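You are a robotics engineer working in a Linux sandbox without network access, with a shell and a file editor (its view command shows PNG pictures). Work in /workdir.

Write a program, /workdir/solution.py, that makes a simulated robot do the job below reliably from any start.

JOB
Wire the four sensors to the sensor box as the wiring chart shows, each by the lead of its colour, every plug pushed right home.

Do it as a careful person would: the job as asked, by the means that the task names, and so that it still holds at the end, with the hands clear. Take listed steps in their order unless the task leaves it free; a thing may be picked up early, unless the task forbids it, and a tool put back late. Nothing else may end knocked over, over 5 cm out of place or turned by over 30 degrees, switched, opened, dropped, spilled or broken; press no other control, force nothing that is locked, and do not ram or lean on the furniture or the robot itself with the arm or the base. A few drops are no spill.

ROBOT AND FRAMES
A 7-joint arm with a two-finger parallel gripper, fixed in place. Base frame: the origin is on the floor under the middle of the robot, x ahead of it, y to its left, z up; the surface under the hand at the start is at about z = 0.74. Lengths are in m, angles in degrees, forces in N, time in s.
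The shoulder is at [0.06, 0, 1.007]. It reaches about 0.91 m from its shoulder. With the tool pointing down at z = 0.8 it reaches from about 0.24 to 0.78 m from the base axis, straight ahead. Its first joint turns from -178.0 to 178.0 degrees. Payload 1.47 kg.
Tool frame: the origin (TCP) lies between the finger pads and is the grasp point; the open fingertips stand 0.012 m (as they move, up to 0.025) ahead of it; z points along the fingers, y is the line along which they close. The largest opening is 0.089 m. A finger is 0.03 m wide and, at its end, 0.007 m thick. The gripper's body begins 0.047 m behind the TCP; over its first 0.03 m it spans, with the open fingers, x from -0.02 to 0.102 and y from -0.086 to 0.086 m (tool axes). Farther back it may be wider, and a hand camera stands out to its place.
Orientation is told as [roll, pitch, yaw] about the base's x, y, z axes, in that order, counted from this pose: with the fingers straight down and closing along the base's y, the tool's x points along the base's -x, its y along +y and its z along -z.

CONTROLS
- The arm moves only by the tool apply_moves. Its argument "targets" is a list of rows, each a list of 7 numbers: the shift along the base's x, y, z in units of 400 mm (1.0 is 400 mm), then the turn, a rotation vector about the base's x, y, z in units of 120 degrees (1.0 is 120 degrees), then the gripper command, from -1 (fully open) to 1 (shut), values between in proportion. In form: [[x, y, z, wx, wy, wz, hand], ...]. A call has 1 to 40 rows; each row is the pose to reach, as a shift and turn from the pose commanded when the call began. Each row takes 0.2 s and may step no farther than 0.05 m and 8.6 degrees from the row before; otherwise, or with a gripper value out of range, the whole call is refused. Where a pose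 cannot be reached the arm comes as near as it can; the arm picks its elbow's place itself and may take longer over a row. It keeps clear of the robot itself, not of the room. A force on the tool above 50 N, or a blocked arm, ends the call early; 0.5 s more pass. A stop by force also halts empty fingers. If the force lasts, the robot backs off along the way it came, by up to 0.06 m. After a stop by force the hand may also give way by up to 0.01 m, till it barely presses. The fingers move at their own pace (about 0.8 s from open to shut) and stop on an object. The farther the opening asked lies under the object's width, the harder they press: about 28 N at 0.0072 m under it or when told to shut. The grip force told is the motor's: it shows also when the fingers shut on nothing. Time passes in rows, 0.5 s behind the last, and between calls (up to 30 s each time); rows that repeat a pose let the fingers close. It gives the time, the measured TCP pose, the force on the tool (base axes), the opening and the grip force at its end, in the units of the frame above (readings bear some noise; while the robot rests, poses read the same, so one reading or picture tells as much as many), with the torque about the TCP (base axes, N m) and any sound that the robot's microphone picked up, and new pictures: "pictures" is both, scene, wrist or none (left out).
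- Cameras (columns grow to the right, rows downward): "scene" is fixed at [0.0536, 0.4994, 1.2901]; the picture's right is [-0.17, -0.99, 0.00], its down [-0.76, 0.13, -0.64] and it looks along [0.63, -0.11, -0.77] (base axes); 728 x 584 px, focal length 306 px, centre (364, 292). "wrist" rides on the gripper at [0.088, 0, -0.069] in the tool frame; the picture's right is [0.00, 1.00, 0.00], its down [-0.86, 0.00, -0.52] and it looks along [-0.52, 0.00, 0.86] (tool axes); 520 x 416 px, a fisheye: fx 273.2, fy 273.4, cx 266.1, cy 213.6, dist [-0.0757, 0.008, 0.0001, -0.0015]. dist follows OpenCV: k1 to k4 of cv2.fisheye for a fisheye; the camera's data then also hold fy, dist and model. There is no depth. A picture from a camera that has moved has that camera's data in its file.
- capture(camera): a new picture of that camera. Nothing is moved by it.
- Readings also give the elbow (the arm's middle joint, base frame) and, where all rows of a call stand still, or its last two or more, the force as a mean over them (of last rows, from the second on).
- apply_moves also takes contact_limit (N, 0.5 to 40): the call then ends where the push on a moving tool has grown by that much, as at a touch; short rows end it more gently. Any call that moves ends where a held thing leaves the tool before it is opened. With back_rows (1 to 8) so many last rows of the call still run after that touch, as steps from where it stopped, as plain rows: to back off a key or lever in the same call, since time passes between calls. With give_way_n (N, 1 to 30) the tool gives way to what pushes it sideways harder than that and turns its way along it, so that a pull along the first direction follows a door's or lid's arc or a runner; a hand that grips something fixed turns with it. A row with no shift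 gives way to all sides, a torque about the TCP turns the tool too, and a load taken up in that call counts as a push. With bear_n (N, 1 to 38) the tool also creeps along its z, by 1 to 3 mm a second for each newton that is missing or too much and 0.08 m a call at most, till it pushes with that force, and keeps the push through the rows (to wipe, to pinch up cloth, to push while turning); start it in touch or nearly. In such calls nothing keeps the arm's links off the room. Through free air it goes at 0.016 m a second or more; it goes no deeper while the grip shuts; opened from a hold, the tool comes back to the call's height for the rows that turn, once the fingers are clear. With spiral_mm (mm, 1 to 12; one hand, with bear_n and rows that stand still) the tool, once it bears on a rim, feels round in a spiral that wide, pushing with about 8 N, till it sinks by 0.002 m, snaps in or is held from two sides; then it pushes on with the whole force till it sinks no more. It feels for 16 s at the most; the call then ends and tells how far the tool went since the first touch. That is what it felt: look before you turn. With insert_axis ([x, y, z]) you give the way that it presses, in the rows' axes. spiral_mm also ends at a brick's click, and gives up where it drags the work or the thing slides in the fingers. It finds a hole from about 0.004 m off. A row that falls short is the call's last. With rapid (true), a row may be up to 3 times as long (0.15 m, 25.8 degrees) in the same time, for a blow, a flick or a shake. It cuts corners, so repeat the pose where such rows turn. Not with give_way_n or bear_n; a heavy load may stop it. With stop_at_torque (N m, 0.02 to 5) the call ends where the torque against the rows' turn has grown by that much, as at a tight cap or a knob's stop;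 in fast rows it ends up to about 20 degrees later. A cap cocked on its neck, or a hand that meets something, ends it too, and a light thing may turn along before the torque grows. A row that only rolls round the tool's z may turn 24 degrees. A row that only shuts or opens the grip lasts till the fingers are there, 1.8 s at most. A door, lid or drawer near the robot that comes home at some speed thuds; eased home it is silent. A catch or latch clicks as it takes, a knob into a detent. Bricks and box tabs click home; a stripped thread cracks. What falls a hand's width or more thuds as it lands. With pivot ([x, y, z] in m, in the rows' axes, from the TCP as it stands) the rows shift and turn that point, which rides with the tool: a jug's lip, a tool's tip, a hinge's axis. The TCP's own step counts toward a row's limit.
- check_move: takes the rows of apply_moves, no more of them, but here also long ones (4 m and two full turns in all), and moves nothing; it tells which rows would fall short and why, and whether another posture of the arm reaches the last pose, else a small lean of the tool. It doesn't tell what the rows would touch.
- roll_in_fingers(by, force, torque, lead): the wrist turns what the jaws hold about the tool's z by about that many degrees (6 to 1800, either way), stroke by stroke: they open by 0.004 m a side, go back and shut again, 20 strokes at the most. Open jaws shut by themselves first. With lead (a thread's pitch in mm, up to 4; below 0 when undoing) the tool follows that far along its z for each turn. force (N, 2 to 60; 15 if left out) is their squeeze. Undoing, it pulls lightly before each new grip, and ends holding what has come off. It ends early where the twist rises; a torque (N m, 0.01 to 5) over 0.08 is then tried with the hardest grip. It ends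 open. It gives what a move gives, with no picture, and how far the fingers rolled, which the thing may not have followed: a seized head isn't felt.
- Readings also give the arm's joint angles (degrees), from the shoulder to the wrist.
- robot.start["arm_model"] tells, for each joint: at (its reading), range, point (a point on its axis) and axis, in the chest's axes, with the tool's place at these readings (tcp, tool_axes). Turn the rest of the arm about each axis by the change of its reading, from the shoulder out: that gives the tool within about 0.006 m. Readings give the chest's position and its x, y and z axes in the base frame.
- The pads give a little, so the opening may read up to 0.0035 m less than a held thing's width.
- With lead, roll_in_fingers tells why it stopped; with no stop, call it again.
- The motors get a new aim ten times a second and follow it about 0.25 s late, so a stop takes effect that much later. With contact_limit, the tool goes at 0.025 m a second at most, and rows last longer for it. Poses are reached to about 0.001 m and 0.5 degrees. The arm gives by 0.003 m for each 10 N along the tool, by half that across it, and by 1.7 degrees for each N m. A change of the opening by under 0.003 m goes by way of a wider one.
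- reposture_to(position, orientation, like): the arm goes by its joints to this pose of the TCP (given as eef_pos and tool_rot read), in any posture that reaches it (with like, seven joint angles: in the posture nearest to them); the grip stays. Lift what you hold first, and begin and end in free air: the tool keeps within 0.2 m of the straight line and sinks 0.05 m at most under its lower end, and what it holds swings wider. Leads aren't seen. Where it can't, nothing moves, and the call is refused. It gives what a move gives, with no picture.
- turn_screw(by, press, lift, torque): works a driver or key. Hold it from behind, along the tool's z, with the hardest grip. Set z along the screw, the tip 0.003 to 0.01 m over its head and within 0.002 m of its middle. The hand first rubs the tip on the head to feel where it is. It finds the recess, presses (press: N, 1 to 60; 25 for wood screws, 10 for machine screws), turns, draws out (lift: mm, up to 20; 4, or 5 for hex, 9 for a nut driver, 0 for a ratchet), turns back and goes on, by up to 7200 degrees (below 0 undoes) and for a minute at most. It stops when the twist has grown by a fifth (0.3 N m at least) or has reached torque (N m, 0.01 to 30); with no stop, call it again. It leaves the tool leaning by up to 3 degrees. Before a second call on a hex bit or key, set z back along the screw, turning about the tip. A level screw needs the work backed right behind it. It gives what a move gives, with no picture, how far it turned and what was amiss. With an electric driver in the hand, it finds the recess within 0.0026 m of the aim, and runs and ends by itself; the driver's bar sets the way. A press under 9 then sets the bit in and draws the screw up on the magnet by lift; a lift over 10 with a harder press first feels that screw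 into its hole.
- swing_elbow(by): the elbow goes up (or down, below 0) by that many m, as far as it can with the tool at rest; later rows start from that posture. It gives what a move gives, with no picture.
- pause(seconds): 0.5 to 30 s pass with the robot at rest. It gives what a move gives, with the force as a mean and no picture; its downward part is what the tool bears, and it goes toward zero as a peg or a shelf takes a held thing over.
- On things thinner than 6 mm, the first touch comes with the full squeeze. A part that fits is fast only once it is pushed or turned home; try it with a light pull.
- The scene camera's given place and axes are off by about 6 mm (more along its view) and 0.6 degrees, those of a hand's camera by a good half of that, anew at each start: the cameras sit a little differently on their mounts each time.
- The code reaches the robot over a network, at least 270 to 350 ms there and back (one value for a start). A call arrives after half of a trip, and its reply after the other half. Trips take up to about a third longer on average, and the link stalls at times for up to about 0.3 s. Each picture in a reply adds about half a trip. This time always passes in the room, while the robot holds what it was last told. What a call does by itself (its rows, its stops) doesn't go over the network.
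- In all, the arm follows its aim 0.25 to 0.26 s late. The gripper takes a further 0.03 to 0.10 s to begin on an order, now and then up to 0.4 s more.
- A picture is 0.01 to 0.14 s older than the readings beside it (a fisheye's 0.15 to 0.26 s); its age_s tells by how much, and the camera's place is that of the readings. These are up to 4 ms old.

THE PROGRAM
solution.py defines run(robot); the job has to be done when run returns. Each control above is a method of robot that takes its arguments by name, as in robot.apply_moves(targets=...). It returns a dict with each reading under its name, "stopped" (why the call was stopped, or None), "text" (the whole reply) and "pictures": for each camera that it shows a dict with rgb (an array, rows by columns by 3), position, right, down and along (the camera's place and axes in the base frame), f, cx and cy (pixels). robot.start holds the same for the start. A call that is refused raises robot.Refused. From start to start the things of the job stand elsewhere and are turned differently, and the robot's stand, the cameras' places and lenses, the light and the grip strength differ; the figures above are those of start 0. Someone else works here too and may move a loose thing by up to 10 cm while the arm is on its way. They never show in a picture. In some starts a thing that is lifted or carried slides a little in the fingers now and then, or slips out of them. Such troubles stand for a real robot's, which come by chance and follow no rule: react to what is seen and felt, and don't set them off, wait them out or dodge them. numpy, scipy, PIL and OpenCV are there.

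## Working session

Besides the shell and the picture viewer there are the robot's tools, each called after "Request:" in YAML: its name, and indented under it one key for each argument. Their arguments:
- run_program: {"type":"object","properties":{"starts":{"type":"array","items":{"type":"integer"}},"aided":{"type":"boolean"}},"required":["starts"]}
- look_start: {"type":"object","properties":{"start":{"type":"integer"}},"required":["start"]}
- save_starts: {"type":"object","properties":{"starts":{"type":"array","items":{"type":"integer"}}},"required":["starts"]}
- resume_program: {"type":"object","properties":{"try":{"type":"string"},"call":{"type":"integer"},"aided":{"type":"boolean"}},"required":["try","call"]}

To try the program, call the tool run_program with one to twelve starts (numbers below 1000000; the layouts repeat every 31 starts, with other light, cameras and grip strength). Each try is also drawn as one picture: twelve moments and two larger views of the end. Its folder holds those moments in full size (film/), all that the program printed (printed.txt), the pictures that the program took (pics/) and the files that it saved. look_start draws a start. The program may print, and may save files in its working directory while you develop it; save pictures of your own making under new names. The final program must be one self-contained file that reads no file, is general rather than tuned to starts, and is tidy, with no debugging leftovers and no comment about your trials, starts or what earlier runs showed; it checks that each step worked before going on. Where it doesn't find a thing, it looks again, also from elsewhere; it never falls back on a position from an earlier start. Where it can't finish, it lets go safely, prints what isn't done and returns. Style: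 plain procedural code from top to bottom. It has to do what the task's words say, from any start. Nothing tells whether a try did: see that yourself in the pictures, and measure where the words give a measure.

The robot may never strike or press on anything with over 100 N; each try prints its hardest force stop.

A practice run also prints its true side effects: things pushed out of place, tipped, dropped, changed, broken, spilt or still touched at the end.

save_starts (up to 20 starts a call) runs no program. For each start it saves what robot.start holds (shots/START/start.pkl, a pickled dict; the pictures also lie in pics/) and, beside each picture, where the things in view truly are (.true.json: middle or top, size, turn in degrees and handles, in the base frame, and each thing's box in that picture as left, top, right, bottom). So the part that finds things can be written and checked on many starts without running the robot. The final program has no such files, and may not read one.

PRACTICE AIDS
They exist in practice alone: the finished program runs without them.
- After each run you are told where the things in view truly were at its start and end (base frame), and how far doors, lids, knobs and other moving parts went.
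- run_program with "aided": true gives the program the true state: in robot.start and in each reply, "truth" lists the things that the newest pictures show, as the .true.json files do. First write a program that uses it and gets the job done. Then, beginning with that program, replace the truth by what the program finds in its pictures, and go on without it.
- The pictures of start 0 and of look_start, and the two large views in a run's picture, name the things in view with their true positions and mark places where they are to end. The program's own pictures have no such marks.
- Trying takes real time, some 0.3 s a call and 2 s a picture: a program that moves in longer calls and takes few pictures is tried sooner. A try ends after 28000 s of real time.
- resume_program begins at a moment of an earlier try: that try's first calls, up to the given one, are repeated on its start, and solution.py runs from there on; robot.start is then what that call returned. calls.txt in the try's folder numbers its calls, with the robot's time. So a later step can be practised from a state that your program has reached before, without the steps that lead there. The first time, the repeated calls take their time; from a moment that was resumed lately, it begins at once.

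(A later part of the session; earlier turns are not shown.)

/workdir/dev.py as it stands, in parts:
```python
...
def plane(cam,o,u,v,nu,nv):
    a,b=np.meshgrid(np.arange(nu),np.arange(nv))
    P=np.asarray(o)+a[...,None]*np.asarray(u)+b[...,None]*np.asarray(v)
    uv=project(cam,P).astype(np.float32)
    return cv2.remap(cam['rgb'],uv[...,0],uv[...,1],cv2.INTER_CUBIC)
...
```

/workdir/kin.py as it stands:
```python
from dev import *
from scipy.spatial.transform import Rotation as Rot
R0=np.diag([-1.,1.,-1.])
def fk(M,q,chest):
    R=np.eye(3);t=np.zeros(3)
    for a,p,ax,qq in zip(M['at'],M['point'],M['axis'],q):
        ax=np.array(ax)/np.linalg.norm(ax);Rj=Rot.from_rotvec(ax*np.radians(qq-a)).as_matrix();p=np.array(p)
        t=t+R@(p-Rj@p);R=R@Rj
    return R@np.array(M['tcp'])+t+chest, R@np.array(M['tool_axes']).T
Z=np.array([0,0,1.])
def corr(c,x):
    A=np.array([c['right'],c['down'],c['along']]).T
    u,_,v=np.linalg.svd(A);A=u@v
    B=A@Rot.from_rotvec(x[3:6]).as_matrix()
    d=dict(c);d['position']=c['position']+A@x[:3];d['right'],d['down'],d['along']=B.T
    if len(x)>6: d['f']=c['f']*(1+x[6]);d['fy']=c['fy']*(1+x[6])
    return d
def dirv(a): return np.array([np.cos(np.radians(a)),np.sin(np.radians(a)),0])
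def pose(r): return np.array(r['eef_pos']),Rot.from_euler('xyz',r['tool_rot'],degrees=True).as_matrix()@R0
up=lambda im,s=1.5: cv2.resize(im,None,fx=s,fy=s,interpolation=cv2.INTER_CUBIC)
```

View /workdir/v/a.png

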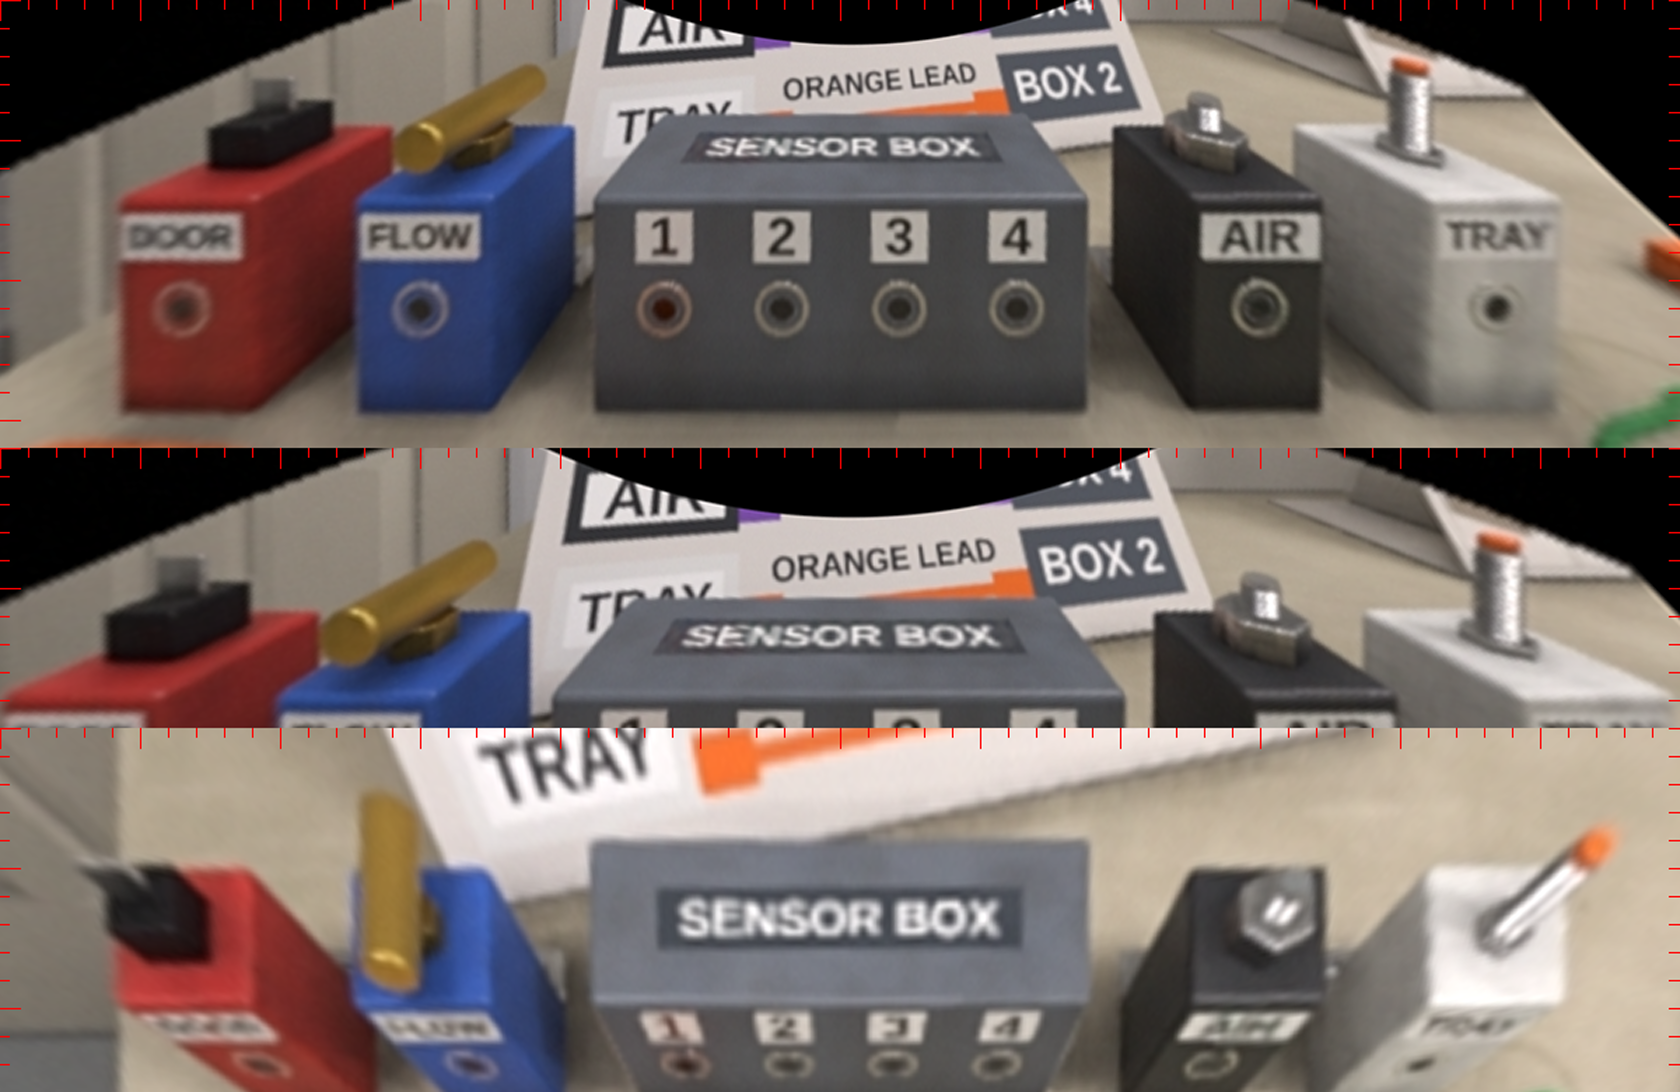

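```bash
mkdir -p /workdir/src; cd /workdir/src; cat > 10_head.py <<'E'
"""Wire four sensors to the sensor box as the wiring chart shows.

The hand camera finds the row of devices, calibrates its own mount on the
sockets and reads the chart. Then each plug is found, gripped from above with
the camera over its nose, measured in the fingers and pushed home.

Row coordinates are (right, into the devices, up), from the point of the bench
under the middle of the box's face.
"""
from types import SimpleNamespace

import cv2
import numpy as np
from scipy import ndimage
from scipy.optimize import least_squares, linear_sum_assignment
from scipy.spatial import cKDTree
from scipy.spatial.transform import Rotation

UP = np.array([0.0, 0.0, 1.0])
BENCH_Z = 0.74

# The hand, in the tool frame.
TOOL_AT_ZERO = np.diag([-1.0, 1.0, -1.0])
CAMERA = np.array([0.088, 0.0, -0.069])
FULL_OPENING = 0.0888
WORK_OPENING = 0.026
FINGER_END = 0.0232
FINGER_HALF_WIDTH = 0.015

# The devices, in row coordinates. Sockets are numbered from left to right.
SOCKET_PLACES = np.array([-0.235, -0.150, -0.063, -0.021, 0.021, 0.063, 0.150, 0.235])
SOCKET_HEIGHT = 0.040
SENSOR_SOCKETS = (0, 1, 6, 7)
BOX_SOCKETS = (2, 3, 4, 5)
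SOCKET_NAMES = ("DOOR", "FLOW", "BOX 1", "BOX 2", "BOX 3", "BOX 4", "AIR", "TRAY")
DEVICE_BLOCKS = (
    [((-0.088, 0.0, 0.0), (0.088, 0.060, 0.080))]
    + [((s - 0.022, 0.0, 0.0), (s + 0.022, 0.050, 0.078)) for s in SOCKET_PLACES[list(SENSOR_SOCKETS)]]
    + [((-0.245, 0.008, 0.078), (-0.225, 0.042, 0.114)), ((-0.159, -0.005, 0.078), (-0.141, 0.055, 0.107)),
       ((0.136, 0.011, 0.078), (0.164, 0.039, 0.106)), ((0.227, 0.017, 0.078), (0.243, 0.033, 0.118))]
)

# A plug, by the distance back from its tip.
NOSE_END, COLLAR_END, BODY_END, PLUG_END = 0.010, 0.021, 0.045, 0.054
NOSE_RADIUS, BODY_RADIUS = 0.004, 0.0074
CABLE_RADIUS = 0.0023

# Colours as they look where the bench looks like BENCH_RGB, and the hue tolerance in degrees.
BENCH_RGB = np.array([190.0, 180.0, 160.0])
LEADS = {
    "green": ((73, 153, 92), 28),
    "yellow": ((235, 197, 63), 17),
    "purple": ((133, 88, 178), 20),
    "orange": ((237, 117, 57), 15),
}


class GiveUp(Exception):
    """The job cannot be carried on."""


# ---------------------------------------------------------------- geometry

def unit(v):
    return v / np.linalg.norm(v, axis=-1, keepdims=True)


def level(heading):
    """The horizontal unit vector at this heading in degrees."""
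    return np.array([np.cos(np.radians(heading)), np.sin(np.radians(heading)), 0.0])


def heading_of(v):
    return float(np.degrees(np.arctan2(v[1], v[0])))


def wrap(angle):
    return (angle + 180.0) % 360.0 - 180.0


def hand_axes(heading, lean, roll=0.0):
    """Tool axes with the camera's side toward the heading and the fingers leaning that way."""
    turn = Rotation.from_euler("ZXY", [heading, roll, -lean], degrees=True)
    return turn.as_matrix() @ np.diag([1.0, -1.0, -1.0])


def make_row(origin, heading):
    ahead = level(heading)
    return SimpleNamespace(origin=np.asarray(origin, float), heading=heading,
                           axes=np.column_stack([np.cross(ahead, UP), ahead, UP]))


def from_row(row, points):
    return row.origin + np.asarray(points, float) @ row.axes.T


def to_row(row, points):
    return (np.asarray(points, float) - row.origin) @ row.axes


def block_corners(low, high):
    return np.array([[x, y, z] for x in (low[0], high[0]) for y in (low[1], high[1]) for z in (low[2], high[2])])


def block_distance(points, low, high):
    """Signed distance of points from an axis-parallel block."""
    out = np.maximum(np.asarray(low) - points, points - np.asarray(high))
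    return np.linalg.norm(np.maximum(out, 0), axis=-1) + np.minimum(out.max(-1), 0)

E
cat > 20_motion.py <<'E'

# ------------------------------------------------------------------ motion

def tool_pose(job):
    """The measured place and axes of the tool."""
    turn = Rotation.from_euler("xyz", job.reading["tool_rot"], degrees=True)
    return np.array(job.reading["eef_pos"], float), turn.as_matrix() @ TOOL_AT_ZERO


def force_on_tool(job):
    return np.array(job.reading.get("mean force", job.reading["ft_force"]), float)


def send(job, steps, **options):
    """Run rows of (shift, rotation vector in degrees); True unless the robot stopped early."""
    hand = float(np.clip(1 - 2 * job.opening / FULL_OPENING, -1, 1))
    rows = [[*map(float, shift / 0.4), *map(float, turn / 120), hand] for shift, turn in steps]
    job.reading = job.robot.apply_moves(targets=rows, **options)
    job.snapped = job.snapped or "snap" in str(job.reading.get("heard", ""))
    return job.reading["stopped"] is None


def shift(job, by, step=0.03, hold=1, **options):
    """Move the commanded pose straight by this vector."""
    count = int(np.clip(np.ceil(np.linalg.norm(by) / step), 1, 40 - hold))
    shares = [k / count for k in range(1, count + 1)] + [1.0] * hold
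    return send(job, [(share * np.asarray(by, float), np.zeros(3)) for share in shares], **options)


def rows_through(job, poses, step, turn_step):
    """Rows from the present pose through these (place, axes) poses."""
    start, start_axes = tool_pose(job)
    last, last_axes = start, start_axes
    steps = []
    for place, axes in poses:
        turn = Rotation.from_matrix(axes @ last_axes.T).as_rotvec(degrees=True)
        count = int(np.ceil(max(np.linalg.norm(place - last) / step, np.linalg.norm(turn) / turn_step, 1)))
        for share in np.arange(1, count + 1) / count:
            between = Rotation.from_rotvec(turn * share, degrees=True).as_matrix() @ last_axes
            steps.append((last + (place - last) * share - start,
                          Rotation.from_matrix(between @ start_axes.T).as_rotvec(degrees=True)))
        last, last_axes = place, axes
    return steps


def move(job, poses, step=0.04, turn_step=8.0, hold=1, pictures="none", **options):
    """Move through (place, axes) poses; True unless the robot stopped early."""
    while True:
        steps = rows_through(job, poses[:1], step, turn_step)
        taken = 1
        while taken < len(poses) and len(rows_through(job, poses[:taken + 1], step, turn_step)) + hold <= 40:
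            taken += 1
            steps = rows_through(job, poses[:taken], step, turn_step)
        if len(steps) + hold > 40:
            steps, taken = steps[:30], 0
        poses = poses[taken:]
        if not poses:
            return send(job, steps + steps[-1:] * hold, pictures=pictures, **options)
        if not send(job, steps, **options):
            return False


def set_opening(job, opening, rows=3, **options):
    job.opening = opening
    shift(job, np.zeros(3), hold=rows - 1, **options)


def reposture(job, place, axes):
    """Go by the joints to a pose, with the elbow up; False where the robot refuses."""
    bearing = heading_of(place)
    wrist = float(np.clip(wrap(bearing - heading_of(axes[:, 0])), -170, 170))
    angles = Rotation.from_matrix(axes @ TOOL_AT_ZERO.T).as_euler("xyz", degrees=True)
    try:
        job.reading = job.robot.reposture_to(position=[float(x) for x in place],
                                             orientation=[float(x) for x in angles],
                                             like=[bearing, 0.0, 0.0, 125.0, 0.0, 30.0, wrist])
    except job.robot.Refused:
        return False
    return True

E
cat > 30_camera.py <<'E'

# ---------------------------------------------------------------- pictures

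def with_mount(view, mount):
    """The view with its camera shifted and turned on the mount by these six numbers."""
    axes = view.given_axes @ Rotation.from_rotvec(mount[3:]).as_matrix()
    return SimpleNamespace(**{**vars(view), "place": view.given_place + view.given_axes @ mount[:3], "axes": axes})


def latest_view(job):
    """The hand camera's picture in the last reply, with the calibrated camera."""
    picture = job.reading["pictures"]["wrist"]
    place, axes = tool_pose(job)
    u, _, v = np.linalg.svd(np.column_stack([picture["right"], picture["down"], picture["along"]]))
    view = SimpleNamespace(rgb=np.asarray(picture["rgb"]), tool_place=place, tool_axes=axes,
                           opening=job.reading["gripper_width"], given_place=place + axes @ CAMERA, given_axes=u @ v,
                           focal=np.array([picture["f"], picture.get("fy", picture["f"])]),
                           centre=np.array([picture["cx"], picture["cy"]]), dist=np.array(picture["dist"]))
    return with_mount(view, job.mount)


def capture(job):
    job.reading = {**job.reading, **job.robot.capture(camera="wrist")}
    return latest_view(job)


def camera_pose(place, axes):
    """The tool pose that puts the camera at this place."""
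    return np.asarray(place, float) - axes @ CAMERA, axes


def look_from(job, place, axes, via=()):
    """Take a picture with the camera at this place."""
    if not move(job, [*via, camera_pose(place, axes)], hold=3, pictures="wrist"):
        return capture(job)
    return latest_view(job)


def project(view, points):
    """Pixels of points in the fisheye picture; points behind it land far outside."""
    local = (np.asarray(points) - view.place) @ view.axes
    radius = np.hypot(local[..., 0], local[..., 1]) + 1e-12
    angle = np.arctan2(radius, local[..., 2])
    square, k = angle * angle, view.dist
    bent = angle * (1 + square * (k[0] + square * (k[1] + square * (k[2] + square * k[3]))))
    return view.centre + view.focal * local[..., :2] * (np.where(angle < 1.35, bent, 9.0) / radius)[..., None]


def rays(view, pixels):
    """Unit vectors from the camera through pixels."""
    flat = (np.asarray(pixels, float) - view.centre) / view.focal
    bent = np.linalg.norm(flat, axis=-1, keepdims=True) + 1e-12
    angle, k = bent, view.dist
    for _ in range(8):
        square = angle * angle
        angle = bent / (1 + square * (k[0] + square * (k[1] + square * (k[2] + square * k[3]))))
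    return np.concatenate([np.sin(angle) * flat / bent, np.cos(angle)], -1) @ view.axes.T


def at_height(view, pixels, z):
    """Where the rays through pixels meet a horizontal plane."""
    ray = rays(view, pixels)
    return view.place + ray * (z - view.place[2]) / np.minimum(ray[..., 2:], -1e-3)


def sample(image, pixels):
    """Interpolated values of an image at an array of pixels; zero outside."""
    flat = np.asarray(pixels, np.float32).reshape(-1, 2)
    padded = np.pad(flat, ((0, -len(flat) % 1024), (0, 0))).reshape(-1, 1024, 2)
    values = cv2.remap(np.asarray(image, np.float32), padded, None, cv2.INTER_LINEAR)
    return values.reshape(-1, *image.shape[2:])[:len(flat)].reshape(*pixels.shape[:-1], *image.shape[2:])


def plane_points(corner, across, down, columns, rows):
    """A grid of points laid out like a picture."""
    column, line = np.meshgrid(np.arange(columns), np.arange(rows))
    return np.asarray(corner) + column[..., None] * np.asarray(across) + line[..., None] * np.asarray(down)


def hand_blocks(opening):
    """Blocks in the tool frame that hold the nearly shut gripper and its camera."""
    half, wide = opening / 2, FINGER_HALF_WIDTH
    blocks = [((-0.025, -0.060, -0.100), (0.025, 0.060, -0.047)), ((-0.042, -0.055, -0.200), (0.042, 0.055, -0.100))]
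    for top, end, thickness in ((0.004, FINGER_END, 0.007), (-0.015, 0.004, 0.012), (-0.028, -0.015, 0.024),
                                (-0.047, -0.028, 0.048)):
        blocks += [((-wide, half, top), (wide, half + thickness, end)),
                   ((-wide, -half - thickness, top), (wide, -half, end))]
    return blocks


def outline(view, shapes, grow=0):
    """A mask of the picture's parts covered by convex shapes, each given by points."""
    mask = np.zeros(view.rgb.shape[:2], np.uint8)
    for points in shapes:
        spread = points[:, None] + (points[None] - points[:, None]) * np.linspace(0, 1, 5)[:, None, None, None]
        pixels = project(view, spread.reshape(-1, 3))
        pixels = pixels[np.abs(pixels - view.centre).max(-1) < 600]
        if len(pixels) > 2:
            cv2.fillConvexPoly(mask, cv2.convexHull(pixels.round().astype(np.int32)), 1)
    return cv2.dilate(mask, np.ones((2 * grow + 1, 2 * grow + 1), np.uint8)) > 0


def clear_of_hand(view):
    """The pixels inside the lens's circle that the hand does not cover."""
    height, width = view.rgb.shape[:2]
    line, column = np.mgrid[:height, :width]
    inside = np.hypot(column - view.centre[0], line - view.centre[1]) < 0.96 * view.focal[0]
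    hand = [view.tool_place + block_corners(*block) @ view.tool_axes.T for block in hand_blocks(view.opening)[2:]]
    return inside & (line < 0.88 * height) & ~outline(view, hand, grow=3)


def chroma(relative):
    """Hue in degrees and strength of colours given relative to the bench's colour."""
    red, green, blue = np.moveaxis(relative, -1, 0)
    a, b = (2 * red - green - blue) / np.sqrt(6), (green - blue) / np.sqrt(2)
    return np.degrees(np.arctan2(b, a)), np.hypot(a, b) / (relative.mean(-1) + 0.12)


def add_colours(view, bench_rgb):
    """Give the view its brightness relative to the bench and, for each lead, how much each pixel shows it."""
    view.relative = view.rgb.astype(np.float32) / np.asarray(bench_rgb, np.float32)
    view.bright = view.relative.mean(-1)
    view.hue, view.strength = chroma(cv2.GaussianBlur(view.relative, (0, 0), 0.6))
    view.shows = {}
    for colour, (rgb, tolerance) in LEADS.items():
        hue, strength = chroma(np.array(rgb) / BENCH_RGB)
        likeness = np.clip((tolerance - np.abs(wrap(view.hue - hue))) / 5 + 0.5, 0, 1)
        view.shows[colour] = (likeness * np.minimum(view.strength / strength, 1.2)).astype(np.float32)
    return view


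def middle_colour(view):
    """The commonest colour in the free middle of the picture, which is the bench in an overview."""
    height, width = view.rgb.shape[:2]
    pixels = view.rgb[height // 6:height * 5 // 9, width // 4:width * 3 // 4].reshape(-1, 3)
    return np.median(pixels[pixels.sum(1) >= np.percentile(pixels.sum(1), 40)], axis=0) + 1

E
cat > 40_row.py <<'E'

# ------------------------------------------------------ the row of devices

def bearing_of_leads(job):
    """The direction from the base in which the first picture shows lead colours; else the hand's."""
    view = latest_view(job)
    add_colours(view, middle_colour(view))
    line, column = np.nonzero(np.maximum(view.shows["green"], view.shows["purple"]) * (view.bright > 0.3) > 0.6)
    points = at_height(view, np.column_stack([column, line]), BENCH_Z)
    points = points[np.hypot(points[:, 0], points[:, 1]) < 1.2]
    return heading_of(np.median(points, axis=0) if len(points) > 30 else view.tool_place)


def guess_row(view, bearing):
    """The row's rough pose from the devices' colours, or None."""
    add_colours(view, middle_colour(view))
    seen = clear_of_hand(view)
    red = (np.abs(wrap(view.hue - 2)) < 14) & (view.strength > 0.35)
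    blue = (np.abs(wrap(view.hue + 133)) < 18) & (view.strength > 0.4)
    dark = (view.bright < 0.8) & ~red & ~blue
    bench = (view.bright > 0.72) & (view.strength < 0.1)
    parts = [(red, -0.235, 0.020, 0.048), (blue, -0.150, 0.020, 0.048), (dark, 0.0, 0.085, 0.058),
             (dark, 0.150, 0.020, 0.048)]
    probes = []
    for mask, middle, half, depth in parts:
        spread = middle + np.linspace(-half, half, 5)
        probes.append((mask, 0.078, [(s, d) for s in spread for d in (0.002, depth)]))
        probes.append((mask, 0.012, [(s, 0.0) for s in spread]))
    probes.append((bench, 0.0, [(s, -0.010) for s in np.linspace(-0.25, 0.25, 21)]))
    cell, half = 0.003, 200
    corner = view.place * [1, 1, 0] + 0.15 * level(bearing) - [half * cell, half * cell, 0]
    grid = plane_points(corner, [0, cell, 0], [cell, 0, 0], 2 * half, 2 * half)
    maps = [sample(mask & seen, project(view, grid + (BENCH_Z + z) * UP)) for mask, z, _ in probes]
    best_score, best = 0.62 * len(probes), None
    for heading in bearing + np.arange(-50, 51, 2.0):
        axes, score = make_row(corner, heading).axes[:2, :2], 0
        for values, (_, _, spots) in zip(maps, probes):
            for i, j in (np.array(spots) @ axes.T / cell).round().astype(int):
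                score = score + values[90 + i:310 + i, 90 + j:310 + j] / len(spots)
        i, j = np.unravel_index(score.argmax(), score.shape)
        if score[i, j] > best_score:
            best_score, best = score[i, j], make_row(grid[90 + i, 90 + j] + BENCH_Z * UP, heading)
    return best


def face_picture(view, row, middle, half_width, half_height, cell):
    """The picture laid onto the upright plane through a point, with the points that its pixels show."""
    columns, lines, right = int(half_width / cell), int(half_height / cell), row.axes[:, 0]
    points = plane_points(middle + cell * (lines * UP - columns * right), cell * right, -cell * UP,
                          2 * columns + 1, 2 * lines + 1)
    return sample(view.rgb, project(view, points)), points


def ring_response(picture, cell):
    """How much each place of a face picture looks like a socket: a bright ring round a dark hole."""
    size = int(0.011 / cell)
    radius = np.hypot(*np.mgrid[-size:size + 1, -size:size + 1]) * cell
    pattern = np.exp(-((radius - 0.0084) / 0.0011) ** 2) - 0.7 * (radius < 0.0042)
    grey = np.log(picture.mean(-1) + 10).astype(np.float32)
    grey += np.random.default_rng(0).normal(0, 0.02, grey.shape).astype(np.float32)
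    return np.pad(cv2.matchTemplate(grey, pattern.astype(np.float32), cv2.TM_CCOEFF_NORMED), size)


def align_row(view, row):
    """The row's pose from the eight sockets in a picture from in front, or None."""
    cell = 0.0005
    picture, points = face_picture(view, row, from_row(row, [0, 0, SOCKET_HEIGHT]), 0.31, 0.045, cell)
    response = cv2.dilate(ring_response(picture, cell), np.ones((5, 5), np.uint8))
    best_score, best = 0.3, None
    for turn in np.arange(-6, 6.1, 0.5):
        for depth in np.arange(-0.02, 0.021, 0.002):
            tried = make_row(from_row(row, [0, depth, 0]), row.heading + turn)
            slide, lift = np.meshgrid(np.arange(-0.02, 0.021, 0.001), np.arange(-0.012, 0.013, 0.002))
            local = np.stack(np.broadcast_arrays(slide[..., None] + SOCKET_PLACES, 0.0,
                                                 lift[..., None] + SOCKET_HEIGHT), -1)
            eye, ray = to_row(row, view.place), (from_row(tried, local) - view.place) @ row.axes
            on_plane = eye - ray * eye[1] / ray[..., 1:2] - to_row(row, points[0, 0])
            score = sample(response, on_plane[..., ::2] * [1, -1] / cell).mean(-1) - 3 * np.abs(lift)
            k = np.unravel_index(score.argmax(), score.shape)
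            if score[k] > best_score:
                best_score, best = score[k], make_row(from_row(tried, [slide[k], 0, lift[k]]), tried.heading)
    return best


def find_ring(view, row, expected, reach):
    """The pixel of the socket's middle near the expected point, or None."""
    sight = view.place - expected
    if np.linalg.norm(sight) > 0.27 or -unit(sight) @ row.axes[:, 1] < 0.33:
        return None
    cell = 0.00025
    picture, points = face_picture(view, row, expected, 0.0125 + reach, 0.0125 + reach, cell)
    response = ring_response(picture, cell)
    line, column = np.unravel_index(response.argmax(), response.shape)
    around = points[max(line - 44, 0):line + 45:11, max(column - 44, 0):column + 45:11]
    if response[line, column] < 0.35 or sample(view.seen, project(view, around)).min() < 1:
        return None
    grey = np.log(picture.mean(-1) + 10)
    grey = ndimage.gaussian_filter(grey, 1) - ndimage.gaussian_filter(grey, 12)
    radii, angles = np.arange(4, 42)[:, None], np.arange(48) * np.pi / 24

    def asymmetry(middle):
        circles = ndimage.map_coordinates(grey, [line + middle[1] + radii * np.sin(angles),
                                                 column + middle[0] + radii * np.cos(angles)], order=1, mode="nearest")
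        return (circles - circles.mean(1, keepdims=True)).ravel()

    across, down = least_squares(asymmetry, [0.1, 0.1], loss="soft_l1", f_scale=0.05, max_nfev=20).x
    return project(view, points[line, column] + cell * (across * row.axes[:, 0] - down * UP))


def adjust(views, row, mount, sockets, reach):
    """Fit the camera's mount, the row and its sockets to the rings seen; also gives the error in pixels."""
    sightings = []
    for index, view in enumerate(views):
        for socket, point in enumerate(sockets):
            pixel = find_ring(with_mount(view, mount), row, point, reach)
            if pixel is not None:
                sightings.append((index, socket, pixel))
    if len(sightings) < 20 or len({socket for _, socket, _ in sightings}) < 8:
        return row, mount, sockets, np.inf
    drawing = np.column_stack([SOCKET_PLACES, np.zeros(8), np.full(8, SOCKET_HEIGHT)])

    def unpack(x):
        fitted = make_row(x[6:9], np.degrees(x[9]))
        return fitted, x[:6], from_row(fitted, drawing + x[10:].reshape(8, 3))

    def errors(x):
        points, cameras = unpack(x)[2], [with_mount(view, x[:6]) for view in views]
        misses = [project(cameras[index], points[socket]) - pixel for index, socket, pixel in sightings]
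        return np.concatenate([*misses, x[:3] * 0.2 / 0.006, x[3:6] * 0.2 / 0.007, x[10:] * 0.2 / 0.0003])

    first = np.concatenate([mount, row.origin, [np.radians(row.heading)], np.zeros(24)])
    fit = least_squares(errors, first, loss="soft_l1", f_scale=0.3, x_scale=0.001)
    return *unpack(fit.x), float(np.median(np.linalg.norm(fit.fun[:2 * len(sightings)].reshape(-1, 2), axis=1)))


def look_at_row(job, place, turn, lean):
    """A picture from a place in row coordinates, the hand turned against the row by so much."""
    view = look_from(job, from_row(job.row, place), hand_axes(job.row.heading + turn, lean))
    view.seen = clear_of_hand(view)
    return view


def find_row(job):
    """Look round for the row of devices and leave its pose in job.row."""
    first = bearing_of_leads(job)
    job.opening = WORK_OPENING
    for turn in (0, 20, -20, 45, -45, 75, -75, 110, -110):
        bearing = first + turn
        pose = camera_pose(0.50 * level(bearing) + (BENCH_Z + 0.41) * UP, hand_axes(bearing, 42))
        if not reposture(job, *pose):
            continue
        set_opening(job, WORK_OPENING, rows=4, pictures="wrist")
        job.row = guess_row(latest_view(job), bearing)
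        if job.row is not None:
            return
    raise GiveUp("the sensors and the box were not found")


def survey_sockets(job):
    """Measure the sockets and the camera's mount; gives the pictures taken."""
    for height in (0.20, 0.18, 0.22):
        front = look_at_row(job, (0, -0.17, height), 0, 50)
        row = align_row(front, job.row)
        if row is None:
            continue
        job.row = row
        views = [front] + [look_at_row(job, place, turn, lean) for place, turn, lean in (
            ((-0.17, -0.10, 0.16), 0, 40), ((-0.13, -0.07, 0.15), 0, 22), ((-0.10, -0.11, 0.15), -60, 15),
            ((0.00, -0.08, 0.15), 0, 22), ((0.10, -0.11, 0.15), 60, 15), ((0.18, -0.07, 0.15), 0, 22),
            ((0.15, -0.11, 0.17), 0, 45))]
        mount = job.mount
        sockets = from_row(row, [(s, 0, SOCKET_HEIGHT) for s in SOCKET_PLACES])
        for reach in (0.014, 0.004):
            row, mount, sockets, error = adjust(views, row, mount, sockets, reach)
        if error < 0.7:
            job.row, job.mount, job.sockets = row, mount, sockets
            return [with_mount(view, mount) for view in views]
    raise GiveUp("the sockets could not be measured")

E
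cat > 90_run.py <<'E'

def run(robot):
    job = SimpleNamespace(robot=robot, reading=robot.start, opening=FULL_OPENING, snapped=False, mount=np.zeros(6))
    find_row(job)
    print("row", job.row.origin.round(4), round(job.row.heading, 2))
    views = survey_sockets(job)
    print("row", job.row.origin.round(4), round(job.row.heading, 2), (job.mount * 1000).round(1))
    look_at_row(job, (0, -0.09, 0.36), 0, 64)
    look_at_row(job, (-0.12, -0.16, 0.33), 0, 25)
    look_at_row(job, (0.12, -0.16, 0.33), 0, 25)
    job.robot.saved = dict(row=job.row, mount=job.mount, sockets=job.sockets)
E
cd ..; cat > devtail.py <<'E'


# ---- development only
import pickle as _pickle, traceback as _tb, time as _time
_real_run = run
class _Rec:
    def __init__(s, robot):
        s._r = robot; s.start = robot.start; s.Refused = robot.Refused; s.log = [('start', {}, robot.start)]; s.saved = None
    def __getattr__(s, name):
        f = getattr(s._r, name)
        def g(**kw):
            r = f(**kw); s.log.append((name, kw, r)); return r
        return g
def run(robot):
    rec = _Rec(robot); t = _time.process_time()
    try:
        _real_run(rec)
    except Exception:
        print(_tb.format_exc())
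    finally:
        _pickle.dump(dict(log=rec.log, saved=rec.saved), open('log.pkl', 'wb'))
        print('cpu', round(_time.process_time() - t))
E
cat > build.sh <<'E'
#!/bin/bash
cd /workdir; cat src/*.py > sol.py; if [ "$1" = final ]; then cp sol.py solution.py; else cat sol.py devtail.py > solution.py; fi; python3 -c "import solution"
E
chmod +x build.sh; ./build.sh; cat > t_row.py <<'E'
from kin import *
import sol,glob,time
from types import SimpleNamespace as NS
for d in sorted(glob.glob('runs/007*')):
    r=[r for r in pickle.load(open(d+'/log.pkl','rb')) if r.get('pictures')][0]
    job=NS(reading=r,mount=np.zeros(6));t=time.time();v=sol.latest_view(job);row=sol.guess_row(v,45)
    print(d,row and (row.origin.round(3),row.heading),round(time.time()-t,1))
print([round(sol.bearing_of_leads(NS(reading=start(i),mount=np.zeros(6)))) for i in range(34)])
print(sol.chroma(np.array([[170,45,40],[45,80,180]])/sol.BENCH_RGB),[sol.chroma(np.array(c[0])/sol.BENCH_RGB) for c in sol.LEADS.values()])
E
python3 t_row.py
```

```text
runs/007_start10 (array([0.531, 0.442, 0.74 ]), np.float64(45.0)) 0.5
runs/007_start12 (array([0.564, 0.336, 0.74 ]), np.float64(45.0)) 0.4
runs/007_start15 (array([0.46, 0.52, 0.74]), np.float64(45.0)) 0.4
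runs/007_start2 (array([0.564, 0.408, 0.74 ]), np.float64(45.0)) 0.4
runs/007_start20 (array([0.604, 0.369, 0.74 ]), np.float64(45.0)) 0.4
runs/007_start23 (array([0.39 , 0.448, 0.74 ]), np.float64(43.0)) 0.4
runs/007_start5 (array([0.597, 0.376, 0.74 ]), np.float64(45.0)) 0.5
runs/007_start6 (array([0.528, 0.309, 0.74 ]), np.float64(45.0)) 0.5
[40, 22, 29, 59, 28, 34, 29, 42, 27, 40, 35, 66, 36, 43, 34, 56, 32, 46, 46, 38, 26, 60, 37, 50, 24, 42, 35, 37, 61, 24, 41, 56, 22, 32]
(array([   0.        , -132.91021832]), array([0.90000748, 0.90989832])) [(np.float64(144.04106177245018), np.float64(0.457980803002338)), (np.float64(50.92296325436693), np.float64(0.6206482415153001)), (np.float64(-100.56149467872119), np.float64(0.5056293655746498)), (np.float64(18.871293993259233), np.float64(0.7371293257244922))]
```

```bash
cd /workdir && ls && cat build.sh devtail.py && cat src/10_head.py src/20_motion.py
```

```text
build.sh
cal0.pkl
cal0.py
col.py
dev.py
devtail.py
kin.py
mot.py
pics
runs
shots
sol.py
solution.py
src
start0
t_row.py
v
#!/bin/bash
cd /workdir; cat src/*.py > sol.py; if [ "$1" = final ]; then cp sol.py solution.py; else cat sol.py devtail.py > solution.py; fi; python3 -c "import solution"


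# ---- development only
import pickle as _pickle, traceback as _tb, time as _time
_real_run = run
class _Rec:
    def __init__(s, robot):
        s._r = robot; s.start = robot.start; s.Refused = robot.Refused; s.log = [('start', {}, robot.start)]; s.saved = None
    def __getattr__(s, name):
        f = getattr(s._r, name)
        def g(**kw):
            r = f(**kw); s.log.append((name, kw, r)); return r
        return g
def run(robot):
    rec = _Rec(robot); t = _time.process_time()
    try:
        _real_run(rec)
    except Exception:
        print(_tb.format_exc())
    finally:
        _pickle.dump(dict(log=rec.log, saved=rec.saved), open('log.pkl', 'wb'))
        print('cpu', round(_time.process_time() - t))
"""Wire four sensors to the sensor box as the wiring chart shows.

The hand camera finds the row of devices, calibrates its own mount on the
sockets and reads the chart. Then each plug is found, gripped from above with
the camera over its nose, measured in the fingers and pushed home.

Row coordinates are (right, into the devices, up), from the point of the bench
under the middle of the box's face.
"""
from types import SimpleNamespace

import cv2
import numpy as np
from scipy import ndimage
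from scipy.optimize import least_squares, linear_sum_assignment
from scipy.spatial import cKDTree
from scipy.spatial.transform import Rotation

UP = np.array([0.0, 0.0, 1.0])
BENCH_Z = 0.74

# The hand, in the tool frame.
TOOL_AT_ZERO = np.diag([-1.0, 1.0, -1.0])
CAMERA = np.array([0.088, 0.0, -0.069])
FULL_OPENING = 0.0888
WORK_OPENING = 0.026
FINGER_END = 0.0232
FINGER_HALF_WIDTH = 0.015

# The devices, in row coordinates. Sockets are numbered from left to right.
SOCKET_PLACES = np.array([-0.235, -0.150, -0.063, -0.021, 0.021, 0.063, 0.150, 0.235])
SOCKET_HEIGHT = 0.040
SENSOR_SOCKETS = (0, 1, 6, 7)
BOX_SOCKETS = (2, 3, 4, 5)
SOCKET_NAMES = ("DOOR", "FLOW", "BOX 1", "BOX 2", "BOX 3", "BOX 4", "AIR", "TRAY")
DEVICE_BLOCKS = (
    [((-0.088, 0.0, 0.0), (0.088, 0.060, 0.080))]
    + [((s - 0.022, 0.0, 0.0), (s + 0.022, 0.050, 0.078)) for s in SOCKET_PLACES[list(SENSOR_SOCKETS)]]
    + [((-0.245, 0.008, 0.078), (-0.225, 0.042, 0.114)), ((-0.159, -0.005, 0.078), (-0.141, 0.055, 0.107)),
       ((0.136, 0.011, 0.078), (0.164, 0.039, 0.106)), ((0.227, 0.017, 0.078), (0.243, 0.033, 0.118))]
)

# A plug, by the distance back from its tip.
NOSE_END, COLLAR_END, BODY_END, PLUG_END = 0.010, 0.021, 0.045, 0.054
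NOSE_RADIUS, BODY_RADIUS = 0.004, 0.0074
CABLE_RADIUS = 0.0023

# Colours as they look where the bench looks like BENCH_RGB, and the hue tolerance in degrees.
BENCH_RGB = np.array([190.0, 180.0, 160.0])
LEADS = {
    "green": ((73, 153, 92), 28),
    "yellow": ((235, 197, 63), 17),
    "purple": ((133, 88, 178), 20),
    "orange": ((237, 117, 57), 15),
}


class GiveUp(Exception):
    """The job cannot be carried on."""


# ---------------------------------------------------------------- geometry

def unit(v):
    return v / np.linalg.norm(v, axis=-1, keepdims=True)


def level(heading):
    """The horizontal unit vector at this heading in degrees."""
    return np.array([np.cos(np.radians(heading)), np.sin(np.radians(heading)), 0.0])


def heading_of(v):
    return float(np.degrees(np.arctan2(v[1], v[0])))


def wrap(angle):
    return (angle + 180.0) % 360.0 - 180.0


def hand_axes(heading, lean, roll=0.0):
    """Tool axes with the camera's side toward the heading and the fingers leaning that way."""
    turn = Rotation.from_euler("ZXY", [heading, roll, -lean], degrees=True)
    return turn.as_matrix() @ np.diag([1.0, -1.0, -1.0])


def make_row(origin, heading):
    ahead = level(heading)
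    return SimpleNamespace(origin=np.asarray(origin, float), heading=heading,
                           axes=np.column_stack([np.cross(ahead, UP), ahead, UP]))


def from_row(row, points):
    return row.origin + np.asarray(points, float) @ row.axes.T


def to_row(row, points):
    return (np.asarray(points, float) - row.origin) @ row.axes


def block_corners(low, high):
    return np.array([[x, y, z] for x in (low[0], high[0]) for y in (low[1], high[1]) for z in (low[2], high[2])])


def block_distance(points, low, high):
    """Signed distance of points from an axis-parallel block."""
    out = np.maximum(np.asarray(low) - points, points - np.asarray(high))
    return np.linalg.norm(np.maximum(out, 0), axis=-1) + np.minimum(out.max(-1), 0)


# ------------------------------------------------------------------ motion

def tool_pose(job):
    """The measured place and axes of the tool."""
    turn = Rotation.from_euler("xyz", job.reading["tool_rot"], degrees=True)
    return np.array(job.reading["eef_pos"], float), turn.as_matrix() @ TOOL_AT_ZERO


def force_on_tool(job):
    return np.array(job.reading.get("mean force", job.reading["ft_force"]), float)


def send(job, steps, **options):
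    """Run rows of (shift, rotation vector in degrees); True unless the robot stopped early."""
    hand = float(np.clip(1 - 2 * job.opening / FULL_OPENING, -1, 1))
    rows = [[*map(float, shift / 0.4), *map(float, turn / 120), hand] for shift, turn in steps]
    job.reading = job.robot.apply_moves(targets=rows, **options)
    job.snapped = job.snapped or "snap" in str(job.reading.get("heard", ""))
    return job.reading["stopped"] is None


def shift(job, by, step=0.03, hold=1, **options):
    """Move the commanded pose straight by this vector."""
    count = int(np.clip(np.ceil(np.linalg.norm(by) / step), 1, 40 - hold))
    shares = [k / count for k in range(1, count + 1)] + [1.0] * hold
    return send(job, [(share * np.asarray(by, float), np.zeros(3)) for share in shares], **options)


def rows_through(job, poses, step, turn_step):
    """Rows from the present pose through these (place, axes) poses."""
    start, start_axes = tool_pose(job)
    last, last_axes = start, start_axes
    steps = []
    for place, axes in poses:
        turn = Rotation.from_matrix(axes @ last_axes.T).as_rotvec(degrees=True)
        count = int(np.ceil(max(np.linalg.norm(place - last) / step, np.linalg.norm(turn) / turn_step, 1)))
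        for share in np.arange(1, count + 1) / count:
            between = Rotation.from_rotvec(turn * share, degrees=True).as_matrix() @ last_axes
            steps.append((last + (place - last) * share - start,
                          Rotation.from_matrix(between @ start_axes.T).as_rotvec(degrees=True)))
        last, last_axes = place, axes
    return steps


def move(job, poses, step=0.04, turn_step=8.0, hold=1, pictures="none", **options):
    """Move through (place, axes) poses; True unless the robot stopped early."""
    while True:
        steps = rows_through(job, poses[:1], step, turn_step)
        taken = 1
        while taken < len(poses) and len(rows_through(job, poses[:taken + 1], step, turn_step)) + hold <= 40:
            taken += 1
            steps = rows_through(job, poses[:taken], step, turn_step)
        if len(steps) + hold > 40:
            steps, taken = steps[:30], 0
        poses = poses[taken:]
        if not poses:
            return send(job, steps + steps[-1:] * hold, pictures=pictures, **options)
        if not send(job, steps, **options):
            return False


def set_opening(job, opening, rows=3, **options):
    job.opening = opening
    shift(job, np.zeros(3), hold=rows - 1, **options)


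def reposture(job, place, axes):
    """Go by the joints to a pose, with the elbow up; False where the robot refuses."""
    bearing = heading_of(place)
    wrist = float(np.clip(wrap(bearing - heading_of(axes[:, 0])), -170, 170))
    angles = Rotation.from_matrix(axes @ TOOL_AT_ZERO.T).as_euler("xyz", degrees=True)
    try:
        job.reading = job.robot.reposture_to(position=[float(x) for x in place],
                                             orientation=[float(x) for x in angles],
                                             like=[bearing, 0.0, 0.0, 125.0, 0.0, 30.0, wrist])
    except job.robot.Refused:
        return False
    return True
```

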